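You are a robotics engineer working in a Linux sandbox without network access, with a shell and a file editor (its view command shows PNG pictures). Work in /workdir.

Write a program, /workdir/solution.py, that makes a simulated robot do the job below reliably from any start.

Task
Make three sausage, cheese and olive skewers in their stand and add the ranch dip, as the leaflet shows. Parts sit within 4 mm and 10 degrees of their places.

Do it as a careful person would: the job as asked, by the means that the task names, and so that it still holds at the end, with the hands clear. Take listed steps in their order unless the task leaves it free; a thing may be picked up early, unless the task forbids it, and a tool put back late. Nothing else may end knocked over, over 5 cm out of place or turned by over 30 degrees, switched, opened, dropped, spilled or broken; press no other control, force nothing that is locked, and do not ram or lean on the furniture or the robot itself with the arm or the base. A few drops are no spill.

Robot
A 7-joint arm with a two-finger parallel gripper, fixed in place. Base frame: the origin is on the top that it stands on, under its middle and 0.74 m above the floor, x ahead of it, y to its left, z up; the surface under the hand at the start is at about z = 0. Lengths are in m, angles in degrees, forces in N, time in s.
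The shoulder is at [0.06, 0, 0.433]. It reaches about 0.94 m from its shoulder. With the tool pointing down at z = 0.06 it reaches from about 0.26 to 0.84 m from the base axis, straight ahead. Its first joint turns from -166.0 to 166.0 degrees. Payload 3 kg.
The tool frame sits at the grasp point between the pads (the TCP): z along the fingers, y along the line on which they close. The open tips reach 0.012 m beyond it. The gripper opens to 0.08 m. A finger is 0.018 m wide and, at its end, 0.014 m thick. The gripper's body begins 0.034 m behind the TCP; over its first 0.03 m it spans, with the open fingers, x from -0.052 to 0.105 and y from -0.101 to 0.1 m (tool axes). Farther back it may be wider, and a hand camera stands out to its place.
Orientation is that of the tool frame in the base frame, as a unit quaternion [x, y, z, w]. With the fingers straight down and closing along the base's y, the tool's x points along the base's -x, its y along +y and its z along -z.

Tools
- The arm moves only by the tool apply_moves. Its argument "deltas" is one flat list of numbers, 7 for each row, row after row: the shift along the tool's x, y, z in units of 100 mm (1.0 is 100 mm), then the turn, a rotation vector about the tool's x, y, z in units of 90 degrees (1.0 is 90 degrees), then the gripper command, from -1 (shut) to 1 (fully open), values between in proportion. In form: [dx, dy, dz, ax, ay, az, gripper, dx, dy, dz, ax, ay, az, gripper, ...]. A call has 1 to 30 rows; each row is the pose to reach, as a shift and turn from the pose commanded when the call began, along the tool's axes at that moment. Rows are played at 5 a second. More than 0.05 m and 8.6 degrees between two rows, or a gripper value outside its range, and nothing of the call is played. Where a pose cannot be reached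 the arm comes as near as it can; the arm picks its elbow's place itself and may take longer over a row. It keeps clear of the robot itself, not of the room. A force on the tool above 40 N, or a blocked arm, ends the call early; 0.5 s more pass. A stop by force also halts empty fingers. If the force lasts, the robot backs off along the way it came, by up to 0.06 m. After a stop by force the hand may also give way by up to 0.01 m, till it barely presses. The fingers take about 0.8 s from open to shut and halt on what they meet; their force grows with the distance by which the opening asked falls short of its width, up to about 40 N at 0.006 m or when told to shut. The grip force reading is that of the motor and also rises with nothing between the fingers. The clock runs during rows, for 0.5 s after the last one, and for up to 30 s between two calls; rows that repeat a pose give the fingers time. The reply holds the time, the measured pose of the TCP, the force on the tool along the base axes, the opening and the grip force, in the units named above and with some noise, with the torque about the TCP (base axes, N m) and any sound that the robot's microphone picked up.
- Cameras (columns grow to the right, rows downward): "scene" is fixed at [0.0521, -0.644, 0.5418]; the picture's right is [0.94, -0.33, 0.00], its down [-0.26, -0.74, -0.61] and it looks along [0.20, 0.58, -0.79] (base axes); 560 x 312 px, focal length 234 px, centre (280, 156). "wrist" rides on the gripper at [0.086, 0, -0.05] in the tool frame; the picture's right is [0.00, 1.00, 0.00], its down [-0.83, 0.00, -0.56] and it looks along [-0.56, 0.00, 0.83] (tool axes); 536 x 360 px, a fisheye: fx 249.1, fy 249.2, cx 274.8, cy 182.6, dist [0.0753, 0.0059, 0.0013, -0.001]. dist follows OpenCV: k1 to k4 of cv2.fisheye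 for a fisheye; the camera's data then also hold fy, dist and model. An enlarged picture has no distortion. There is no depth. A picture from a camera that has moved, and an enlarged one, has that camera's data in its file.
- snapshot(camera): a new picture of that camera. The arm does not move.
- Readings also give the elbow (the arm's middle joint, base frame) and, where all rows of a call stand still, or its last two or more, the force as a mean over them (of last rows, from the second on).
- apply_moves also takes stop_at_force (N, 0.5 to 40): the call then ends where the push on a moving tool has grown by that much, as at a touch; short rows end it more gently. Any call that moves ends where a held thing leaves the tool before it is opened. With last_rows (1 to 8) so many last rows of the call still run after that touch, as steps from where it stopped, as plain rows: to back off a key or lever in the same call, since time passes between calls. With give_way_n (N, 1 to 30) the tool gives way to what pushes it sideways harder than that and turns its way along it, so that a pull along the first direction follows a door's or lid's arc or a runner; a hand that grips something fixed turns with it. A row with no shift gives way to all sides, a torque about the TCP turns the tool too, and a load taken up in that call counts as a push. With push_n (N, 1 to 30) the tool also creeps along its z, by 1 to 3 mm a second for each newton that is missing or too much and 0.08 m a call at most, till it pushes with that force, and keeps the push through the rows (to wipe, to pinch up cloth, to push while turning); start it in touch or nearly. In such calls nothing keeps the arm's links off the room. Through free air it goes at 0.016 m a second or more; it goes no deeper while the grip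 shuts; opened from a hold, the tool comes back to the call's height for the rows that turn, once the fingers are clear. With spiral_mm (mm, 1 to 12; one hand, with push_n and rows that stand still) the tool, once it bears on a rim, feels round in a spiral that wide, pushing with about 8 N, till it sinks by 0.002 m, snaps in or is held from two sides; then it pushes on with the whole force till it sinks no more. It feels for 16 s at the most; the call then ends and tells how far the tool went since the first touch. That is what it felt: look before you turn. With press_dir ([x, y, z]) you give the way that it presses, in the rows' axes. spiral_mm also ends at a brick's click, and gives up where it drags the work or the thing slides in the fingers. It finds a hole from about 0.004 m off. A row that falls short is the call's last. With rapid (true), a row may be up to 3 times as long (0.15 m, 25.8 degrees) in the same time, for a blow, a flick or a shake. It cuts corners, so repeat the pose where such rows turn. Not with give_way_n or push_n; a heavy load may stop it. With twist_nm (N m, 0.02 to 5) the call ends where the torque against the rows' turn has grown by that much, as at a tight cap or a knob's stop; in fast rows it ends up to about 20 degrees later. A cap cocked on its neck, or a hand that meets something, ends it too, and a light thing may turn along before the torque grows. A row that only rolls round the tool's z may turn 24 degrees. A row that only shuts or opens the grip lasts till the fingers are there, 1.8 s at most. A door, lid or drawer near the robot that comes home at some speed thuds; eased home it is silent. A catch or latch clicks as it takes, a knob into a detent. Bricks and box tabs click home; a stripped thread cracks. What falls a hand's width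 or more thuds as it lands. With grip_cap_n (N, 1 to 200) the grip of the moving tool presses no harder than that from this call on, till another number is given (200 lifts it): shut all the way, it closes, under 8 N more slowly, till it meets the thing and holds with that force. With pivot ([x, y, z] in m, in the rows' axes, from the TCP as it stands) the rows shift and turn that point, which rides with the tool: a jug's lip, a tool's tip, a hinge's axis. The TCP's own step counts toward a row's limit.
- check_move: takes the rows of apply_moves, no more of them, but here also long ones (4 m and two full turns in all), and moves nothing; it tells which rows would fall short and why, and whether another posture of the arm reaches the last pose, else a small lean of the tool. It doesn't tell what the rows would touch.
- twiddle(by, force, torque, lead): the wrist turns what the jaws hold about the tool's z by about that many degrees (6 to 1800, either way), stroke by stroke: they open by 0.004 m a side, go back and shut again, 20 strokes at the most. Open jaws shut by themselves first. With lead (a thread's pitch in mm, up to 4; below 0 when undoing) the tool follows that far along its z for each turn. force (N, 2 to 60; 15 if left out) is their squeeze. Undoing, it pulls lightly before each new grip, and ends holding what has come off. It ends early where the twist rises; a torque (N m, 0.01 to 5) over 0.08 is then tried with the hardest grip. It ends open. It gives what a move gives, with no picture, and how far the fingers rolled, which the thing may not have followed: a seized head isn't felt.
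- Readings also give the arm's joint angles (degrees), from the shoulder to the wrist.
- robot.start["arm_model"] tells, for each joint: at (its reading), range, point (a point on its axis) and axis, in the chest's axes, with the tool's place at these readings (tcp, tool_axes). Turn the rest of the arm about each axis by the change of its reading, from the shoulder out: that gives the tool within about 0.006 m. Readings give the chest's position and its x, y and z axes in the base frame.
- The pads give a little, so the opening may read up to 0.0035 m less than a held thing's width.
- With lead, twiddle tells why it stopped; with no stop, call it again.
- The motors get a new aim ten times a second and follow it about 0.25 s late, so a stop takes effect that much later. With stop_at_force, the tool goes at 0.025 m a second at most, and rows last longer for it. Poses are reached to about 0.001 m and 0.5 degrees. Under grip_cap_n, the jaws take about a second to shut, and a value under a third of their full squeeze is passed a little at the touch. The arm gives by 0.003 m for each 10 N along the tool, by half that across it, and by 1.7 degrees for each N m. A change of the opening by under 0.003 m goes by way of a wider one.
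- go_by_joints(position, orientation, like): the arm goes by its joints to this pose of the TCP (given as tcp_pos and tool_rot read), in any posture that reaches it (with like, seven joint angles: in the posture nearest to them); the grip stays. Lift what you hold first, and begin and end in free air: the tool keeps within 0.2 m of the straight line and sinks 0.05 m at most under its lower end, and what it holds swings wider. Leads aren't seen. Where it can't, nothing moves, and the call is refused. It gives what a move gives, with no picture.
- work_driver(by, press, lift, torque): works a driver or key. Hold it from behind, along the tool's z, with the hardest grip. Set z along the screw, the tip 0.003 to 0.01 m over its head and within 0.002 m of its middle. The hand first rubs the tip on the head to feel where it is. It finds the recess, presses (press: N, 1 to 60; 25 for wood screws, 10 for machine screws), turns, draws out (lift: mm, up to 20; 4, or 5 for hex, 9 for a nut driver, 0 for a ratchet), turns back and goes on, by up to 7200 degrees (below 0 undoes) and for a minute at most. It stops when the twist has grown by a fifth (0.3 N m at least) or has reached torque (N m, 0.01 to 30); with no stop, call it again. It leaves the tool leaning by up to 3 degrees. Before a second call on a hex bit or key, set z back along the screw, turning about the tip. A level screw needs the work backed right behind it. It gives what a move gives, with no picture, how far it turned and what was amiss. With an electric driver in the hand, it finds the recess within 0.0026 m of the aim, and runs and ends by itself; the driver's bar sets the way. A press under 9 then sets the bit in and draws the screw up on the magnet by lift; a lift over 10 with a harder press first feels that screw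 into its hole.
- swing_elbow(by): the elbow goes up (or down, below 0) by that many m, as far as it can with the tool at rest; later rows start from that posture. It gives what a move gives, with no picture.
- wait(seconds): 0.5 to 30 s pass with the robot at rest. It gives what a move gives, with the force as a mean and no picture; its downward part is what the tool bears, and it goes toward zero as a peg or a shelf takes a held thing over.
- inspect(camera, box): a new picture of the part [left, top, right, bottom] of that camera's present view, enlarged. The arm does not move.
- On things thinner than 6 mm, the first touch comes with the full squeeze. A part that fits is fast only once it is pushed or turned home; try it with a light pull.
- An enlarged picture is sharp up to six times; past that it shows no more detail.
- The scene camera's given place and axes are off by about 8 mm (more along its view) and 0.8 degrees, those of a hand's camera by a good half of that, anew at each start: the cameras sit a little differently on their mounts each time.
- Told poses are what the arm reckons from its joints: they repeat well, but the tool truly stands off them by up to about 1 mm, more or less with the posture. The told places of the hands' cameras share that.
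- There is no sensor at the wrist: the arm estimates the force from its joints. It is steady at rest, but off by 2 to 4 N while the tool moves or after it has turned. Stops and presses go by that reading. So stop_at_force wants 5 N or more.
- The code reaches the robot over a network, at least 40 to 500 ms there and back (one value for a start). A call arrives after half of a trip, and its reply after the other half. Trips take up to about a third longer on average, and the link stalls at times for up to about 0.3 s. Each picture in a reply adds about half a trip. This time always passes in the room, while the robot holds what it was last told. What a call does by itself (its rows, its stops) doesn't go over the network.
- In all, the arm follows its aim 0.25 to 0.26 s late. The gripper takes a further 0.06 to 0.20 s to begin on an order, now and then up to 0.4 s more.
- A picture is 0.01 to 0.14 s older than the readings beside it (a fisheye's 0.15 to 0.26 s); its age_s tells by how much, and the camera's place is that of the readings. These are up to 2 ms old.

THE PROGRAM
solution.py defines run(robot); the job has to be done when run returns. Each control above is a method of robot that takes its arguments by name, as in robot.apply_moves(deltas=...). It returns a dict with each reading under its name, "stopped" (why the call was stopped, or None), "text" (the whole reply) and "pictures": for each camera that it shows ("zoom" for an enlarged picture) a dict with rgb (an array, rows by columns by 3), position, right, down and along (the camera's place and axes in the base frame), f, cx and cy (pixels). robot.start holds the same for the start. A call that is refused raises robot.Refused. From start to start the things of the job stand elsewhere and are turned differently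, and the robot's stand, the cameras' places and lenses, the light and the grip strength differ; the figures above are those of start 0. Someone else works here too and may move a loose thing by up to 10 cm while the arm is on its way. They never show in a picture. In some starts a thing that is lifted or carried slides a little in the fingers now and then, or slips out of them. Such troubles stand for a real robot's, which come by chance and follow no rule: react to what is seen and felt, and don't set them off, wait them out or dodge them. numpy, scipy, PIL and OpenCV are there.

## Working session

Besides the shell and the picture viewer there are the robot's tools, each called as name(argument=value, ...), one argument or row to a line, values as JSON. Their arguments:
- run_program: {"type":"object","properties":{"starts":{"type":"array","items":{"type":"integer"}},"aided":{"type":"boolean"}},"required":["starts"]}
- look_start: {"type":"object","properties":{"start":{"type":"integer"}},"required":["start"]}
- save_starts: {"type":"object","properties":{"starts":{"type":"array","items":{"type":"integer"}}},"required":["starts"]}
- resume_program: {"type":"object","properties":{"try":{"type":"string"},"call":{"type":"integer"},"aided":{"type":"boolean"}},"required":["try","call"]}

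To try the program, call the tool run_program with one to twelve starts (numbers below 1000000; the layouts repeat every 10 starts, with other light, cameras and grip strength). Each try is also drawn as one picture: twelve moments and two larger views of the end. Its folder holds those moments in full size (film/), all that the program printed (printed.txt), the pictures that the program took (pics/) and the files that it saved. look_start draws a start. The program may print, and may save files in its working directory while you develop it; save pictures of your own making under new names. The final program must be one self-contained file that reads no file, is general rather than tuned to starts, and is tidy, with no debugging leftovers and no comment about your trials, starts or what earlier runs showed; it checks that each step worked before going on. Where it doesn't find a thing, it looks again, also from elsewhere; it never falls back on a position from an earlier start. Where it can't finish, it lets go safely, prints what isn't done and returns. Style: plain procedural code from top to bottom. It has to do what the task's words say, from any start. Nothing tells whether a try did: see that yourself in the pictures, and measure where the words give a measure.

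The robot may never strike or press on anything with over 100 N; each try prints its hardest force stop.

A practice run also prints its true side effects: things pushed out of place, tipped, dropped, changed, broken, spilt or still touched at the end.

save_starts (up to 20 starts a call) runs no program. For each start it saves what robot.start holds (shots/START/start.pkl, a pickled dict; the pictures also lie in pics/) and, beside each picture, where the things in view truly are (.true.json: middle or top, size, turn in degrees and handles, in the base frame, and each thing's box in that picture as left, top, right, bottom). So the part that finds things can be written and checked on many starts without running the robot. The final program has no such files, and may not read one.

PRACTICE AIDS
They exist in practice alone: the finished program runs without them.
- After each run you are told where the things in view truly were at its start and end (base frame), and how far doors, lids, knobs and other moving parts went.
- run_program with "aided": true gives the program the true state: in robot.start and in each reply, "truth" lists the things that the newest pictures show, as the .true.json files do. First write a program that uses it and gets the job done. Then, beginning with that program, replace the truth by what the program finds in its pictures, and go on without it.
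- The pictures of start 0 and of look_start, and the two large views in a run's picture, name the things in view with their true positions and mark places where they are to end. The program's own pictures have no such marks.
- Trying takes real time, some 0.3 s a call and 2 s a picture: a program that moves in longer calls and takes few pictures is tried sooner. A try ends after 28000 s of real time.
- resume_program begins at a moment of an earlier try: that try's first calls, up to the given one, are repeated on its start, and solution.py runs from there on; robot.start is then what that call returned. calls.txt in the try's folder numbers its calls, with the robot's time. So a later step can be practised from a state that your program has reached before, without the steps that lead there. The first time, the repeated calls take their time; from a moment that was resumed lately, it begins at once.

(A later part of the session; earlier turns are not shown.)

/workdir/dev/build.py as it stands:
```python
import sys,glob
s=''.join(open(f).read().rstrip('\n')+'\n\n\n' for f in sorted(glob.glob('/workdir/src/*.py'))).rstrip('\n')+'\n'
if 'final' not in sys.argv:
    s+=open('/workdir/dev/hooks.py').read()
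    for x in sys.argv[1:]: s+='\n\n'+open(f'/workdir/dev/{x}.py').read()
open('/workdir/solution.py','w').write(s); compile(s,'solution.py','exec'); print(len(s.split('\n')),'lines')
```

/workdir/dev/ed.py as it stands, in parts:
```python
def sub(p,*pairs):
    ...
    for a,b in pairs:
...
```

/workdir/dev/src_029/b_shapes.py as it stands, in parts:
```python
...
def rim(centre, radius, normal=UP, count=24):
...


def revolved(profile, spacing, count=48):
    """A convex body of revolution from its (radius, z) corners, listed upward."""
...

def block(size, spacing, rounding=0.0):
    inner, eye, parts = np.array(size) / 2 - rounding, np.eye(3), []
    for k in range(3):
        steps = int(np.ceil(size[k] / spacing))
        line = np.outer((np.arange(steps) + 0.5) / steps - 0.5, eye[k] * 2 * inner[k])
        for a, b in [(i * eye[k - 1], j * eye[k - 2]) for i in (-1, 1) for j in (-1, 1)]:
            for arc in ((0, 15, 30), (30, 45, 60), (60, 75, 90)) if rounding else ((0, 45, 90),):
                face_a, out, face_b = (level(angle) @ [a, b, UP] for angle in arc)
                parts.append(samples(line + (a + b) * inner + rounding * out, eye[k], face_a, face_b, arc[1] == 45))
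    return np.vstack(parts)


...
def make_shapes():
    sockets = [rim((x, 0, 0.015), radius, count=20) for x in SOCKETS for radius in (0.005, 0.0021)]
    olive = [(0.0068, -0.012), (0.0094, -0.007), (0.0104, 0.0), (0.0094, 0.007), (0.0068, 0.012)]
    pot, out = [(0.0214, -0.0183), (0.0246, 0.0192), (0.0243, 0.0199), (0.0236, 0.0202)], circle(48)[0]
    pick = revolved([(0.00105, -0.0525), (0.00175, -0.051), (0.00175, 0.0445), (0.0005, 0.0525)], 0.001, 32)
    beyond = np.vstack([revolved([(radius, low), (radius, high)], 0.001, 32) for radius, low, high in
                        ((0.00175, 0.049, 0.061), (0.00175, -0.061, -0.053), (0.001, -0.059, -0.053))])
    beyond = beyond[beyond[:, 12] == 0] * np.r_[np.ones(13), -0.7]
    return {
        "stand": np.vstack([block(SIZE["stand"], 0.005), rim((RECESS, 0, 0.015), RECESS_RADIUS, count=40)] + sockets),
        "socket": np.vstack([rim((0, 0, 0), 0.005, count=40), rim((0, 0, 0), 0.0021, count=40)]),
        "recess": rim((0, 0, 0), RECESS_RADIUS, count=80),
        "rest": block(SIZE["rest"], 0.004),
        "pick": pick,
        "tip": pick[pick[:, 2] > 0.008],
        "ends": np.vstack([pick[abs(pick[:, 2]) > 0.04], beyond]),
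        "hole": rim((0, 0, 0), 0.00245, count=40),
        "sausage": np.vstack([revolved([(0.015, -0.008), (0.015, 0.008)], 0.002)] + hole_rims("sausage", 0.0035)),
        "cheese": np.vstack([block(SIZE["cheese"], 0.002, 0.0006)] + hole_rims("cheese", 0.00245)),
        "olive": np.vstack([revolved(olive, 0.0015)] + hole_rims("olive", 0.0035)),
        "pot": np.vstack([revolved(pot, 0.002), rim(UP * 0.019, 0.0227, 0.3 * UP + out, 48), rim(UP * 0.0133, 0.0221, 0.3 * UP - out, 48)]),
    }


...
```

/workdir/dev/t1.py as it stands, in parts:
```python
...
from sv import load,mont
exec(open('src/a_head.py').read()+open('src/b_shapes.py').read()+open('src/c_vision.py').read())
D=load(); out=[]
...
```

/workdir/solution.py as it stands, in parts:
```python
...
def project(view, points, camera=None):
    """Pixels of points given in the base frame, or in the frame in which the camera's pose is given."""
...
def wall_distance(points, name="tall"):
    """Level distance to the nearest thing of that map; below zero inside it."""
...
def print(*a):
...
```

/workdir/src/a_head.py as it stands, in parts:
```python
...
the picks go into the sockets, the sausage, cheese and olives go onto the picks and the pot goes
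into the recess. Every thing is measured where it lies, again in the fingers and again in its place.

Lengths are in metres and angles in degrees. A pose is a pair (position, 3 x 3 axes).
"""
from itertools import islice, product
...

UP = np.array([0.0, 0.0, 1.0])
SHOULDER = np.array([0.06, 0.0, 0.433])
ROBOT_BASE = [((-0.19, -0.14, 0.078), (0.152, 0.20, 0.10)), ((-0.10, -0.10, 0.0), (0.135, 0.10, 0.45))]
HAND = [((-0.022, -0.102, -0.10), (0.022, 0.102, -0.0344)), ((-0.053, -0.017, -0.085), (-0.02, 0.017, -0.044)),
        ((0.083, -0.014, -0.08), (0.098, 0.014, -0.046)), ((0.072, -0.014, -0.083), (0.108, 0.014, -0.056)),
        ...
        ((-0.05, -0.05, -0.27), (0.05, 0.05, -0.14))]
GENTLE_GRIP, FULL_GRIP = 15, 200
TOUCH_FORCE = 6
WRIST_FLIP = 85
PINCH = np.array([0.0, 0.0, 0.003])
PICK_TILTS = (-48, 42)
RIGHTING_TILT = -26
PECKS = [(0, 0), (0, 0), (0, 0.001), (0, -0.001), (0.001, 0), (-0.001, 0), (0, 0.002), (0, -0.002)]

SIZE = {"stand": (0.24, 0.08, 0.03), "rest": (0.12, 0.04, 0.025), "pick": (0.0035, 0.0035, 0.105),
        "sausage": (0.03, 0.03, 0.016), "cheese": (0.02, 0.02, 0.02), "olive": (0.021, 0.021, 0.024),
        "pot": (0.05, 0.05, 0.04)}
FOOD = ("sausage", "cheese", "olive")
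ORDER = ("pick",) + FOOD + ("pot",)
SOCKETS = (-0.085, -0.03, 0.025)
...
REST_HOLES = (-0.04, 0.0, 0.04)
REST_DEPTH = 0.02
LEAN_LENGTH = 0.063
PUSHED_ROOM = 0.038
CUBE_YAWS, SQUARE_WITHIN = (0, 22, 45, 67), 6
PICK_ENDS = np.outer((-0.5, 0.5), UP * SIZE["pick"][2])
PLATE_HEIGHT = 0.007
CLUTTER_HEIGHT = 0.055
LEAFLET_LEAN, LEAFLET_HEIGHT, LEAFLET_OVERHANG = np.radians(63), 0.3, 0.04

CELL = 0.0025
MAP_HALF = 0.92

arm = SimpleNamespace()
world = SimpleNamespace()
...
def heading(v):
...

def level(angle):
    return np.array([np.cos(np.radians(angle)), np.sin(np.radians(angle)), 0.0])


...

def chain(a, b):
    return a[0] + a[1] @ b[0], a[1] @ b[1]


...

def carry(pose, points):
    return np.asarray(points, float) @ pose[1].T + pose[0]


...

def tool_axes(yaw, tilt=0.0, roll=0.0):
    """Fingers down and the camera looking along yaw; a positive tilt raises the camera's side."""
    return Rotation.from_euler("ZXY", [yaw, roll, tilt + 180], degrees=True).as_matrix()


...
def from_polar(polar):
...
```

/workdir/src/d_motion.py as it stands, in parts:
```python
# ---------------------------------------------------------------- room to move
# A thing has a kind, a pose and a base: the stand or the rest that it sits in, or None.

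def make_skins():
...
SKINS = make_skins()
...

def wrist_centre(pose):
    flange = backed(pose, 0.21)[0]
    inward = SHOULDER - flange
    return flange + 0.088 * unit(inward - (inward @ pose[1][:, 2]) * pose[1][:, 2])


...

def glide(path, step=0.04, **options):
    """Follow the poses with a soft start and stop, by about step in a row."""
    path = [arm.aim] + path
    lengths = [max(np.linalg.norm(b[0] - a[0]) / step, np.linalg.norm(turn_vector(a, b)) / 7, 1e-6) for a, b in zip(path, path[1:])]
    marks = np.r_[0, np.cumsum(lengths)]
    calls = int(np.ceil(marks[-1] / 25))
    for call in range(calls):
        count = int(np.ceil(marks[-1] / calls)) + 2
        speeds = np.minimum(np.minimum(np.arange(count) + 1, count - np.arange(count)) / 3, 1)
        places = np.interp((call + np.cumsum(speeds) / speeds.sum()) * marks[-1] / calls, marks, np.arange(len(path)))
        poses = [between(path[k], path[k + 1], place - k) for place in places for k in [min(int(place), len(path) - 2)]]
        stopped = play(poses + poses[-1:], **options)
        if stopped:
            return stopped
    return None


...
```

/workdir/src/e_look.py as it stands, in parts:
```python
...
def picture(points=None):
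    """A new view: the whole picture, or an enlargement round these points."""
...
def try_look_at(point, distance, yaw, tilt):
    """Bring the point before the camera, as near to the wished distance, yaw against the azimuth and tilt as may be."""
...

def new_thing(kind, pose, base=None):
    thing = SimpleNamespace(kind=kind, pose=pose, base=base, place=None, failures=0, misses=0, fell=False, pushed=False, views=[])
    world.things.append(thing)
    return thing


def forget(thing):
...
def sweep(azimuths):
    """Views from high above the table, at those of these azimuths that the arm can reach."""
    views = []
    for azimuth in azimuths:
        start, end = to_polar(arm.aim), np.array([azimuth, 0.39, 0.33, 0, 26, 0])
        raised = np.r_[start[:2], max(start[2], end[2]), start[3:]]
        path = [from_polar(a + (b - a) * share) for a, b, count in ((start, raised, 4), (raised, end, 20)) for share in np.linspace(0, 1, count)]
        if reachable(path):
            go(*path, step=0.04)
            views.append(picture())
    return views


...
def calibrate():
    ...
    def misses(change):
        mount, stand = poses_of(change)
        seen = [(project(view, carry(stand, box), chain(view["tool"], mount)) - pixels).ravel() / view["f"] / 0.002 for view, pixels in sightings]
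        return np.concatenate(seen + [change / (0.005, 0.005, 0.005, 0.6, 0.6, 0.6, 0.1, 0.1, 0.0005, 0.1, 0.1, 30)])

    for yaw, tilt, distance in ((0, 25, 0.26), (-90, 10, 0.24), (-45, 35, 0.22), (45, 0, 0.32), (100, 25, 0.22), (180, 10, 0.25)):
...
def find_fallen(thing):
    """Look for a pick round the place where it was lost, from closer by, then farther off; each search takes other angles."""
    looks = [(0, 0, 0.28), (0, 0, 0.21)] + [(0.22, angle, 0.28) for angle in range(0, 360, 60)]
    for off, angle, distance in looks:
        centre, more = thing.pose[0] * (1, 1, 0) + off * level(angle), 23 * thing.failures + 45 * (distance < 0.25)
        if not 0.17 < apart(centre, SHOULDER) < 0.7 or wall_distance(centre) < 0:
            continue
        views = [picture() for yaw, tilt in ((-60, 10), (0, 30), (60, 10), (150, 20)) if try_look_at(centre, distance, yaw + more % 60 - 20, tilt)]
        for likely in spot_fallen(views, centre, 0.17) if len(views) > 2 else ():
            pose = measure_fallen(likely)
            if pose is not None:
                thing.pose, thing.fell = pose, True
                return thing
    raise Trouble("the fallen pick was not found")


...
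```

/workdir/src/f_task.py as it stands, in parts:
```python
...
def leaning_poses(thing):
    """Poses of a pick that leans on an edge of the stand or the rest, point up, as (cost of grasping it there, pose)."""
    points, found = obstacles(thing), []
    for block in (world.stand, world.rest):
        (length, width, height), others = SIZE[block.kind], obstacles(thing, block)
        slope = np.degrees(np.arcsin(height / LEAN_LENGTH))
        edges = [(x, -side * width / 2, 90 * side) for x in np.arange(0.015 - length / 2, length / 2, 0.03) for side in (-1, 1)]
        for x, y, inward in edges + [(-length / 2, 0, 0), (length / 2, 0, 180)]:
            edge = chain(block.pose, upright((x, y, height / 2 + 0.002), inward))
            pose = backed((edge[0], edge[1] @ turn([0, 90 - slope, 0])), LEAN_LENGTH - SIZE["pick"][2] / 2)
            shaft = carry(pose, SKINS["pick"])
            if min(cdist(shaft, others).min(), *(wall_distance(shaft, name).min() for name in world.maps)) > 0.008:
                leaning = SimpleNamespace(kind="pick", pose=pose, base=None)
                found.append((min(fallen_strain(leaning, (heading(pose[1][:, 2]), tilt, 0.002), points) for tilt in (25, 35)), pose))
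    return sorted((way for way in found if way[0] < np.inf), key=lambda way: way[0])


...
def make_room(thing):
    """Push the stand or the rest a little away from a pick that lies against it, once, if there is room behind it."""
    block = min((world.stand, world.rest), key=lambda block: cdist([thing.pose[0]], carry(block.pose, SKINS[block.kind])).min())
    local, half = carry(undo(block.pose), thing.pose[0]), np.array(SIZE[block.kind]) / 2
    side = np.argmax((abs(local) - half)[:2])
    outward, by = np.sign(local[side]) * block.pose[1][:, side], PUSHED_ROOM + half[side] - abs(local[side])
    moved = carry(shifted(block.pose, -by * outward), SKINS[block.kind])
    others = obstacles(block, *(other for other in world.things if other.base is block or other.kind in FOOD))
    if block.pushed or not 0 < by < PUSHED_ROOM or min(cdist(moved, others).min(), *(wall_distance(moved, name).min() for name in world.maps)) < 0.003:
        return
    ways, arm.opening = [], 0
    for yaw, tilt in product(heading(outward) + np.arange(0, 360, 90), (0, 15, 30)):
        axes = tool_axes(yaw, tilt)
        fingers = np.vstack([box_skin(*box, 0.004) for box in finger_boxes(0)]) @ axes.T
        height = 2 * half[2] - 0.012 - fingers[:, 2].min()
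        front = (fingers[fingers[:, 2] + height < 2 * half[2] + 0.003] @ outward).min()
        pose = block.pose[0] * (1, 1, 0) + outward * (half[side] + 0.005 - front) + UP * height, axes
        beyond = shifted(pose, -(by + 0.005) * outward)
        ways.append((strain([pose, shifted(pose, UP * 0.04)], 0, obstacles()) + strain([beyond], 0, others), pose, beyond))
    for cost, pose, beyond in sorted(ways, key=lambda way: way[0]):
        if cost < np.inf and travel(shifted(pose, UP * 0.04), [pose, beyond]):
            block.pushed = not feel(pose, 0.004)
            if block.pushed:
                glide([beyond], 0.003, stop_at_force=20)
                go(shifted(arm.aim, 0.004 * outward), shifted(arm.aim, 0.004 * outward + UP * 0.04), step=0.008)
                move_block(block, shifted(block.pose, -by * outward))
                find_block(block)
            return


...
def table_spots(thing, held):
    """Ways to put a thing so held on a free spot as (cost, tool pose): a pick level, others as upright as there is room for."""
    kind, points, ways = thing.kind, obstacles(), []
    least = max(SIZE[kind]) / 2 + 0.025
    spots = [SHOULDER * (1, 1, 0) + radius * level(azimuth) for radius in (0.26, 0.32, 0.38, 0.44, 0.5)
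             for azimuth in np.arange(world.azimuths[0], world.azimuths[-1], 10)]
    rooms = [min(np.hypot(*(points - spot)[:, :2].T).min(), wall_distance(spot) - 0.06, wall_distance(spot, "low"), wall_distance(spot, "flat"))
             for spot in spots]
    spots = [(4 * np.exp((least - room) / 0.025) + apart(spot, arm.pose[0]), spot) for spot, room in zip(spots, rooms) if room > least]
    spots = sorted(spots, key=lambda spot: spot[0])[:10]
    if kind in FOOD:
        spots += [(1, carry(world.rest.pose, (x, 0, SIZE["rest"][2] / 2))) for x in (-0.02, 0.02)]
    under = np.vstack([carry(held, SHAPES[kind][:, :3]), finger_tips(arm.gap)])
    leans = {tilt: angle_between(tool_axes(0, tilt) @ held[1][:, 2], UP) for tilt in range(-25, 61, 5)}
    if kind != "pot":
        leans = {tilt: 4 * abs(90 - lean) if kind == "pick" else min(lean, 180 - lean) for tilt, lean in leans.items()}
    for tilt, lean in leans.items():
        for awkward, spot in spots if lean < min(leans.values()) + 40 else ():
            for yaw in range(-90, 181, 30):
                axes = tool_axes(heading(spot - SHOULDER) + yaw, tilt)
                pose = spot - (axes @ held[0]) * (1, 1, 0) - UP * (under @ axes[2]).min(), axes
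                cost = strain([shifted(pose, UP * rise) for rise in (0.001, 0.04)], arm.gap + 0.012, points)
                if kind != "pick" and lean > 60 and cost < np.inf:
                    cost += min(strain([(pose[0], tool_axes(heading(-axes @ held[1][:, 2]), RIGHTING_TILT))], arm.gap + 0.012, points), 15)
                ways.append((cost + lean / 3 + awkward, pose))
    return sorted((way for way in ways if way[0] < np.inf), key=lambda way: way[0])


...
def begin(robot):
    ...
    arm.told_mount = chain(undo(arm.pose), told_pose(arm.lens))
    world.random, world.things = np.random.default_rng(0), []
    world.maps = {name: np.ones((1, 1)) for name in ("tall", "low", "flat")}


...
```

```bash
cd /workdir; grep -hE "SET DOWN|GRASPS" runs/030_*/log.txt | cut -c1-130 | head -30; python3 dev/build.py final; cat > dev/lint.py <<'E'
import ast, collections, builtins
src=open('/workdir/solution.py').read(); T=ast.parse(src)
loads=collections.Counter(n.id for n in ast.walk(T) if isinstance(n,ast.Name) and isinstance(n.ctx,ast.Load))
top=set()
for n in T.body:
    names=[]
    if isinstance(n,(ast.FunctionDef,ast.ClassDef)): names=[n.name]
    elif isinstance(n,ast.Assign): names=[m.id for t in n.targets for m in ast.walk(t) if isinstance(m,ast.Name)]
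    elif isinstance(n,(ast.Import,ast.ImportFrom)): names=[a.asname or a.name for a in n.names]
    for m in names:
        if m in top: print('dup',m)
        top.add(m)
        if not loads[m] and m!='run': print('unused top',m)
calls=collections.defaultdict(list)
for n in ast.walk(T):
    if isinstance(n,ast.Call) and isinstance(n.func,ast.Name): calls[n.func.id].append(n)
for f in T.body:
    if not isinstance(f,ast.FunctionDef): continue
    L={n.id for n in ast.walk(f) if isinstance(n,ast.Name) and isinstance(n.ctx,ast.Load)}
    S={n.id for n in ast.walk(f) if isinstance(n,ast.Name) and isinstance(n.ctx,ast.Store)}|{a.arg for n in ast.walk(f) if isinstance(n,ast.arguments) for a in n.args+n.kwonlyargs+[x for x in (n.vararg,n.kwarg) if x]}|{n.name for n in ast.walk(f) if isinstance(n,ast.FunctionDef) and n is not f}|{n.name for n in ast.walk(f) if isinstance(n,ast.ExceptHandler) and n.name}
    for s in S-L-{'_'}: print('unused local',f.name,s)
    for s in S&top: print('shadow',f.name,s)
    for s in L-S-top-set(dir(builtins)): print('UNDEFINED',f.name,s)
    nd=len(f.args.defaults); args=[a.arg for a in f.args.args]
    for i in range(len(args)-nd,len(args)):
        given=[len(c.args)>i or any(isinstance(a,ast.Starred) for a in c.args) or any(k.arg==args[i] for k in c.keywords) for c in calls[f.name]]
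        if not any(given): print('default never overridden',f.name,args[i])
        elif all(given): print('default never used',f.name,args[i])
attrs=collections.defaultdict(set)
for n in ast.walk(T):
    if isinstance(n,ast.Attribute) and isinstance(n.value,ast.Name) and n.value.id in('arm','world'): attrs[n.value.id+'.'+n.attr].add(type(n.ctx).__name__)
print({k:v for k,v in attrs.items() if len(v)<2})
L=src.split('\n'); print('lines',len(L),'>140:',sum(len(l)>140 for l in L),'>130:',sum(len(l)>130 for l in L),'max',max(map(len,L)))
E
python3 dev/lint.py; awk 'length>140 {print FILENAME":"FNR": "length}' src/*.py
```

```text
[49 120s] GRASPS pot [ 0.059 -0.448  0.02 ] 40 [[315.0, -10.0, 0.0, 0.0], [300.0, -10.0, 0.0, 0.0]]
[69 163s] GRASPS pot [ 0.027 -0.44   0.024] 6 [[101.832, -26.0, 0.0, 0.0], [101.832, -22.0, 0.0, 0.0]]
[85 207s] SET DOWN [-93.64, 0.458, 0.086, 28.87, 50.208, 0.275]
[89 211s] GRASPS pot [ 0.026 -0.44   0.02 ] 40 [[285.0, -10.0, 0.0, 0.0], [300.0, -10.0, 0.0, 0.0]]
[107 241s] GRASPS pot [-0.003 -0.375  0.024] 6 [[292.748, -10.0, 0.0, 0.0], [307.748, -26.0, 0.0, 0.0]]
[121 277s] SET DOWN [-93.592, 0.458, 0.088, 28.661, 54.927, -0.232]
[125 281s] GRASPS pot [ 0.028 -0.449  0.02 ] 40 [[300.0, -10.0, 0.0, 0.0], [285.0, -10.0, 0.0, 0.0]]
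[144 318s] GRASPS pot [ 0.003 -0.396  0.02 ] 40 [[315.0, -10.0, 0.0, 0.0], [270.0, -10.0, 0.0, 0.0]]
[48 124s] GRASPS pot [ 0.387 -0.667  0.02 ] 40 [[60.0, 10.0, 0.0, 0.0], [300.0, -10.0, 0.0, 0.0]]
[69 171s] GRASPS pot [ 0.253 -0.267  0.024] 8 [[140.318, -26.0, 0.0, 0.0], [140.318, -22.0, 0.0, 0.0]]
[85 218s] SET DOWN [-52.316, 0.332, 0.086, 57.183, 50.212, -0.124]
[90 225s] GRASPS pot [ 0.246 -0.261  0.02 ] 40 [[60.0, 10.0, 0.0, 0.0], [345.0, 10.0, 0.0, 0.0]]
[106 262s] GRASPS pot [ 0.228 -0.255  0.02 ] 40 [[240.0, 0.0, 0.0, 0.0], [345.0, 10.0, 0.0, 0.0]]
[125 303s] GRASPS pot [ 0.264 -0.215  0.02 ] 40 [[330.0, 10.0, 0.0, 0.0], [345.0, 10.0, 0.0, 0.0]]
[49 117s] GRASPS pot [ 0.272 -0.6    0.02 ] 40 [[315.0, 0.0, 0.0, 0.0], [330.0, 0.0, 0.0, 0.0]]
[69 150s] GRASPS pot [ 0.112 -0.51   0.023] 6 [[109.483, -26.0, 0.0, 0.0], [109.483, -22.0, 0.0, 0.0]]
[84 189s] SET DOWN [-82.951, 0.512, 0.086, 57.991, 49.968, -0.297]
[88 192s] GRASPS pot [ 0.106 -0.5    0.02 ] 40 [[300.0, 0.0, 0.0, 0.0], [315.0, 0.0, 0.0, 0.0]]
[106 220s] GRASPS pot [ 0.062 -0.431  0.023] 9 [[301.986, -22.0, 0.0, 0.0], [301.986, -17.0, 0.0, 0.0]]
[120 252s] SET DOWN [-82.992, 0.511, 0.088, 58.132, 50.229, -0.305]
[124 256s] GRASPS pot [ 0.108 -0.5    0.02 ] 40 [[300.0, 0.0, 0.0, 0.0], [315.0, 0.0, 0.0, 0.0]]
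[144 290s] GRASPS pot [ 0.077 -0.462  0.02 ] 40 [[285.0, 0.0, 0.0, 0.0], [315.0, 0.0, 0.0, 0.0]]
1902 lines
default never used tool_axes tilt
shadow behind_blocks block
default never used glide step
shadow move_block block
shadow measure_block block
shadow find_block block
shadow floor_height block
default never used grasp_pose aside
shadow leaning_poses block
shadow make_room block
{'world.stand': {'Load'}, 'world.rest': {'Load'}}
lines 1902 >140: 5 >130: 29 max 151
src/e_look.py:89: 145
src/e_look.py:144: 146
src/e_look.py:400: 147
src/f_task.py:199: 151
src/f_task.py:463: 144
```

```bash
cd /workdir; python3 - <<'E'
import sys; sys.path.insert(0,'dev')
from ed import *
sub('src/a_head.py',
("""into the recess. Every thing is measured where it lies, again in the fingers and again in its place.
""","""into the recess. Every thing is measured where it lies, again in the fingers and again in its place.
What is moved or slips out is looked for, set upright if need be and taken again, and a cheese cube
that has spun on its pick is brushed square.
"""),
("""UP = np.array([0.0, 0.0, 1.0])
SHOULDER""","""UP = np.array([0.0, 0.0, 1.0])

# The robot. Boxes are (low corner, high corner); the hand's boxes and the pinch are in the tool's frame.
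SHOULDER"""),
("""GENTLE_GRIP, FULL_GRIP = 15, 200
TOUCH_FORCE = 6
WRIST_FLIP = 85
PINCH = np.array([0.0, 0.0, 0.003])
""","""PINCH = np.array([0.0, 0.0, 0.003])
GENTLE_GRIP, FULL_GRIP = 15, 200
TOUCH_FORCE = 6
WRIST_FLIP = 85

# Handling: the hand's tilts for setting a pick in and for taking a tipped thing, and the offsets to try at an opening.
"""),
("""(0, 0.002), (0, -0.002)]

SIZE""","""(0, 0.002), (0, -0.002)]
LEAN_LENGTH = 0.063
PUSHED_ROOM = 0.038
CUBE_YAWS, SQUARE_WITHIN = (0, 22, 45, 67), 6

# The things. Sockets, recess and holes are given along the length of their block, from its middle.
SIZE"""),
("""REST_DEPTH = 0.02
LEAN_LENGTH = 0.063
PUSHED_ROOM = 0.038
CUBE_YAWS, SQUARE_WITHIN = (0, 22, 45, 67), 6
""","""REST_DEPTH = 0.02
"""),
("""PLATE_HEIGHT = 0.007
""","""
# The room: what else stands on the table, and the grid of its maps.
PLATE_HEIGHT = 0.007
"""),
("""0.3, 0.04

CELL = 0.0025
MAP_HALF = 0.92
""","""0.3, 0.04
CELL, MAP_HALF = 0.0025, 0.92
"""),
("def tool_axes(yaw, tilt=0.0, roll=0.0):","def tool_axes(yaw, tilt, roll=0.0):"),
("""def chain(a, b):
""","""def chain(a, b):
    \"\"\"Pose b, which is given in the frame of pose a, in the frame that a is given in.\"\"\"
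"""),
("""def carry(pose, points):
""","""def carry(pose, points):
    \"\"\"Points given in the frame of the pose, in the frame that the pose is given in.\"\"\"
"""),
("""def level(angle):
""","""def level(angle):
    \"\"\"The level direction of this heading.\"\"\"
"""),
)
sub('src/b_shapes.py',("def block(size","def cuboid(size"),('[block(SIZE["stand"]','[cuboid(SIZE["stand"]'),('"rest": block(','"rest": cuboid('),('[block(SIZE["cheese"]','[cuboid(SIZE["cheese"]'),
("""        "pot": np.vstack([revolved(pot, 0.002), rim(UP * 0.019, 0.0227, 0.3 * UP + out, 48), rim(UP * 0.0133, 0.0221, 0.3 * UP - out, 48)]),
""","""        "pot": np.vstack([revolved(pot, 0.002), rim(UP * 0.019, 0.0227, 0.3 * UP + out, 48),
                          rim(UP * 0.0133, 0.0221, 0.3 * UP - out, 48)]),
"""))
sub('src/d_motion.py',("def glide(path, step=0.04, **options)","def glide(path, step, **options)"),
("# A thing has a kind, a pose and a base: the stand or the rest that it sits in, or None.\n",""))
sub('src/e_look.py',
("""def new_thing(kind, pose, base=None):
""","""def new_thing(kind, pose, base=None):
    \"\"\"List a thing. Its base is the stand or the rest that it sits in; its place is where along the stand it has been put.

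    failures counts the attempts to take it and is -1 when it has just left the hand; misses counts those to put it in place.
    \"\"\"
"""),
("""        path = [from_polar(a + (b - a) * share) for a, b, count in ((start, raised, 4), (raised, end, 20)) for share in np.linspace(0, 1, count)]
""","""        path = [from_polar(polar) for polar in np.vstack([np.linspace(start, raised, 4), np.linspace(raised, end, 20)])]
"""),
("""        seen = [(project(view, carry(stand, box), chain(view["tool"], mount)) - pixels).ravel() / view["f"] / 0.002 for view, pixels in sightings]
""","""        seen = [(project(view, carry(stand, box), chain(view["tool"], mount)) - pixels).ravel() / view["f"] / 0.002
                for view, pixels in sightings]
"""),
("""        views = [picture() for yaw, tilt in ((-60, 10), (0, 30), (60, 10), (150, 20)) if try_look_at(centre, distance, yaw + more % 60 - 20, tilt)]
""","""        views = [picture() for yaw, tilt in ((-60, 10), (0, 30), (60, 10), (150, 20))
                 if try_look_at(centre, distance, yaw + more % 60 - 20, tilt)]
"""))
sub('src/f_task.py',
("""    if block.pushed or not 0 < by < PUSHED_ROOM or min(cdist(moved, others).min(), *(wall_distance(moved, name).min() for name in world.maps)) < 0.003:
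""","""    if block.pushed or not 0 < by < PUSHED_ROOM or clearance(moved, others) < 0.003:
"""),
("""            if min(cdist(shaft, others).min(), *(wall_distance(shaft, name).min() for name in world.maps)) > 0.008:
""","""            if clearance(carry(pose, SKINS["pick"]), others) > 0.008:
"""),
("""            shaft = carry(pose, SKINS["pick"])
""",""),
("""    rooms = [min(np.hypot(*(points - spot)[:, :2].T).min(), wall_distance(spot) - 0.06, wall_distance(spot, "low"), wall_distance(spot, "flat"))
             for spot in spots]
""","""    rooms = [min(clearance(spot[None], points * (1, 1, 0)), wall_distance(spot) - 0.06) for spot in spots]
"""),
("""    world.random, world.things = np.random.default_rng(0), []
""","""    world.random, world.things, world.stand, world.rest = np.random.default_rng(0), [], None, None
"""))
sub('src/d_motion.py',
("""def wrist_centre(pose):""","""def clearance(points, others):
    \"\"\"How near the points come to the other points, or to anything on the maps.\"\"\"
    return min(cdist(points, others).min(), *(wall_distance(points, name).min() for name in world.maps))


def wrist_centre(pose):"""))
E
python3 dev/build.py final; python3 dev/lint.py; sed -n 1,62p solution.py; cat dev/x_spin.py; grep -n "block(" dev/hooks.py dev/x_*.py dev/ov.py dev/scene.py
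```

```text
1921 lines
default never used grasp_pose aside
{}
lines 1921 >140: 0 >130: 23 max 140
"""Make three sausage, cheese and olive skewers in their stand and add the ranch dip.

The hand camera surveys the table and is calibrated on the stand. Then, in the leaflet's order,
the picks go into the sockets, the sausage, cheese and olives go onto the picks and the pot goes
into the recess. Every thing is measured where it lies, again in the fingers and again in its place.
What is moved or slips out is looked for, set upright if need be and taken again, and a cheese cube
that has spun on its pick is brushed square.

Lengths are in metres and angles in degrees. A pose is a pair (position, 3 x 3 axes).
"""
from itertools import islice, product
from types import SimpleNamespace

import cv2
import numpy as np
from scipy import ndimage
from scipy.optimize import least_squares
from scipy.spatial.distance import cdist
from scipy.spatial.transform import Rotation

UP = np.array([0.0, 0.0, 1.0])

# The robot. Boxes are (low corner, high corner); the hand's boxes and the pinch are in the tool's frame.
SHOULDER = np.array([0.06, 0.0, 0.433])
ROBOT_BASE = [((-0.19, -0.14, 0.078), (0.152, 0.20, 0.10)), ((-0.10, -0.10, 0.0), (0.135, 0.10, 0.45))]
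HAND = [((-0.022, -0.102, -0.10), (0.022, 0.102, -0.0344)), ((-0.053, -0.017, -0.085), (-0.02, 0.017, -0.044)),
        ((0.083, -0.014, -0.08), (0.098, 0.014, -0.046)), ((0.072, -0.014, -0.083), (0.108, 0.014, -0.056)),
        ((0.02, -0.014, -0.10), (0.09, 0.014, -0.07)), ((-0.068, -0.092, -0.14), (0.046, 0.046, -0.095)),
        ((-0.05, -0.05, -0.27), (0.05, 0.05, -0.14))]
PINCH = np.array([0.0, 0.0, 0.003])
GENTLE_GRIP, FULL_GRIP = 15, 200
TOUCH_FORCE = 6
WRIST_FLIP = 85

# Handling: the hand's tilts for setting a pick in and for taking a tipped thing, and the offsets to try at an opening.
PICK_TILTS = (-48, 42)
RIGHTING_TILT = -26
PECKS = [(0, 0), (0, 0), (0, 0.001), (0, -0.001), (0.001, 0), (-0.001, 0), (0, 0.002), (0, -0.002)]
LEAN_LENGTH = 0.063
PUSHED_ROOM = 0.038
CUBE_YAWS, SQUARE_WITHIN = (0, 22, 45, 67), 6

# The things. Sockets, recess and holes are given along the length of their block, from its middle.
SIZE = {"stand": (0.24, 0.08, 0.03), "rest": (0.12, 0.04, 0.025), "pick": (0.0035, 0.0035, 0.105),
        "sausage": (0.03, 0.03, 0.016), "cheese": (0.02, 0.02, 0.02), "olive": (0.021, 0.021, 0.024),
        "pot": (0.05, 0.05, 0.04)}
FOOD = ("sausage", "cheese", "olive")
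ORDER = ("pick",) + FOOD + ("pot",)
SOCKETS = (-0.085, -0.03, 0.025)
SOCKET_DEPTH = 0.022
RECESS, RECESS_RADIUS, RECESS_DEPTH = 0.083, 0.024, 0.022
REST_HOLES = (-0.04, 0.0, 0.04)
REST_DEPTH = 0.02
PICK_ENDS = np.outer((-0.5, 0.5), UP * SIZE["pick"][2])

# The room: what else stands on the table, and the grid of its maps.
PLATE_HEIGHT = 0.007
CLUTTER_HEIGHT = 0.055
LEAFLET_LEAN, LEAFLET_HEIGHT, LEAFLET_OVERHANG = np.radians(63), 0.3, 0.04
CELL, MAP_HALF = 0.0025, 0.92

arm = SimpleNamespace()
# ---- dev: thread the cheese turned; stop after the cheese
ORDER = ('pick', 'sausage', 'cheese')
review = lambda: None
_aligned0 = aligned


def aligned(position):
    pose = _aligned0(position)
    if arm.load.kind != 'cheese': return pose
    spin = turn(UP * {3: 14, 2: -40, 1: -22}[len(free_places('cheese'))])
    return position + spin @ (pose[0] - position), spin @ pose[1]


_wrap('square_up', lambda out, t: _log('SQUARED', askew_by(t)))
_wrap('brushings', lambda out, t: _log('BRUSHINGS', len(out), askew_by(t), _P(out[0][1][3]) if out else None))
```

```bash
cd /workdir; python3 dev/build.py x_spin
```

```text
2039 lines
```

run_program(
  starts=[61,60],
  aided=true,
)

```text
start 61: the program ran to its end; ended at 773 s after 370 calls; force stops 0; side effects: none; picture: runs/031_start61/film.png
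truly, at the start (base frame, m): skewer stand middle [0.456, 0.004, 0.015], turned -45.0 degrees; sausage slice middle [0.221, 0.049, 0.015], turned -38.0 degrees; cheese cube middle [0.368, -0.004, 0.01], turned -29.0 degrees; green olive middle [0.492, -0.262, 0.012], turned -114.0 degrees; steel pick middle [0.282, -0.09, 0.058], turned -57.0 degrees; sausage slice middle [0.472, 0.131, 0.008], turned -59.0 degrees; cheese cube middle [0.381, 0.231, 0.01], turned 73.0 degrees; green olive middle [0.386, -0.091, 0.012], turned -8.0 degrees; steel pick middle [0.304, -0.123, 0.058], turned -57.0 degrees; sausage slice middle [0.423, 0.174, 0.008], turned 90.0 degrees; cheese cube middle [0.582, 0.053, 0.01], turned 145.0 degrees; green olive middle [0.594, -0.015, 0.012], turned 21.0 degrees; steel pick middle [0.326, -0.157, 0.058], turned -57.0 degrees; ranch pot middle [0.432, -0.212, 0.02], turned -149.0 degrees; narrow tasting plate middle [0.602, -0.122, 0.004], turned -45.0 degrees; pick rest middle [0.306, -0.122, 0.013], turned -57.0 degrees
truly, at the end (base frame, m): skewer stand middle [0.452, 0.0, 0.015], turned -43.0 degrees; sausage slice middle [0.471, -0.019, 0.038], turned -28.0 degrees; cheese cube middle [0.429, 0.02, 0.056], turned -134.0 degrees; green olive middle [0.492, -0.262, 0.012], turned -114.0 degrees; steel pick middle [0.47, -0.02, 0.06], turned -43.0 degrees; sausage slice middle [0.389, 0.057, 0.038], turned 33.0 degrees; cheese cube middle [0.47, -0.019, 0.056], turned 137.0 degrees; green olive middle [0.386, -0.091, 0.012], turned -8.0 degrees; steel pick middle [0.428, 0.02, 0.061], turned -25.0 degrees; sausage slice middle [0.43, 0.02, 0.038], turned 166.0 degrees; cheese cube middle [0.388, 0.058, 0.056], turned -134.0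 degrees; green olive middle [0.594, -0.015, 0.012], turned 21.0 degrees; steel pick middle [0.388, 0.058, 0.061], turned 29.0 degrees; ranch pot middle [0.432, -0.212, 0.02], turned -149.0 degrees; long tasting plate middle [0.268, 0.115, 0.004], turned -51.0 degrees; pick rest middle [0.305, -0.123, 0.013], turned -57.0 degrees
322 Trouble: a cheese cube is not square with the stand.
358 Trouble: a cheese cube is not square with the stand.
370 The three skewers and the dip are in the stand.

start 60: the program ran to its end; ended at 692 s after 368 calls; force stops 0; side effects: none; picture: runs/031_start60/film.png
truly, at the start (base frame, m): skewer stand middle [0.335, -0.388, 0.015], turned -177.0 degrees; sausage slice middle [0.065, -0.387, 0.008], turned 5.0 degrees; cheese cube middle [0.41, -0.269, 0.01], turned -85.0 degrees; green olive middle [0.335, -0.586, 0.012], turned 163.0 degrees; steel pick middle [0.155, -0.249, 0.058], turned -82.0 degrees; sausage slice middle [0.373, -0.107, 0.015], turned 78.0 degrees; cheese cube middle [0.106, -0.452, 0.01], turned 40.0 degrees; green olive middle [0.135, -0.175, 0.012], turned -4.0 degrees; steel pick middle [0.16, -0.289, 0.058], turned -82.0 degrees; sausage slice middle [0.436, -0.144, 0.008], turned -41.0 degrees; cheese cube middle [0.281, -0.194, 0.01], turned -26.0 degrees; green olive middle [0.286, -0.277, 0.012], turned 100.0 degrees; steel pick middle [0.166, -0.328, 0.058], turned -82.0 degrees; ranch pot middle [0.18, -0.564, 0.02], turned 29.0 degrees; skewer leaflet middle [0.576, -0.305, 0.133], turned -92.0 degrees; long tasting plate middle [0.305, -0.105, 0.004], turned -90.0 degrees
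truly, at the end (base frame, m): skewer stand middle [0.336, -0.388, 0.015], turned -177.0 degrees; sausage slice middle [0.419, -0.384, 0.038], turned 6.0 degrees; cheese cube middle [0.419, -0.384, 0.056], turned -72.0 degrees; green olive middle [0.335, -0.586, 0.012], turned 163.0 degrees; steel pick middle [0.309, -0.391, 0.061], turned -141.0 degrees; sausage slice middle [0.31, -0.39, 0.038], turned 16.0 degrees; cheese cube middle [0.309, -0.391, 0.056], turned 1.0 degrees; green olive middle [0.135, -0.175, 0.012], turned -4.0 degrees; steel pick middle [0.367, -0.385, 0.061], turned 8.0 degrees; sausage slice middle [0.366, -0.386, 0.038], turned -82.0 degrees; cheese cube middle [0.367, -0.385, 0.056], turned 92.0 degrees; green olive middle [0.286, -0.277, 0.012], turned 100.0 degrees; steel pick middle [0.419, -0.384, 0.061], turned -14.0 degrees; ranch pot middle [0.18, -0.564, 0.02], turned 29.0 degrees; narrow tasting plate middle [0.34, -0.512, 0.004], turned -90.0 degrees; skewer leaflet middle [0.576, -0.305, 0.133], turned -92.0 degrees
213 Trouble: the sausage is not where it was.
366 Trouble: a cheese cube is not square with the stand.
367 Trouble: a cheese cube is not square with the stand.
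367 Trouble: a cheese cube is not square with the stand.
367 Trouble: a cheese cube is not square with the stand.
367 Trouble: a cheese cube is not square with the stand.
368 Not in place: cheese (not square with the stand).
```

```bash
cd /workdir; python3 dev/build.py final; cp solution.py dev/sol_032.py; cp -r src dev/src_032; grep -nE "truth|open\(|pickle|_log" solution.py; python3 dev/lint.py
```

```text
1921 lines
default never used grasp_pose aside
{}
lines 1921 >140: 0 >130: 23 max 140
```

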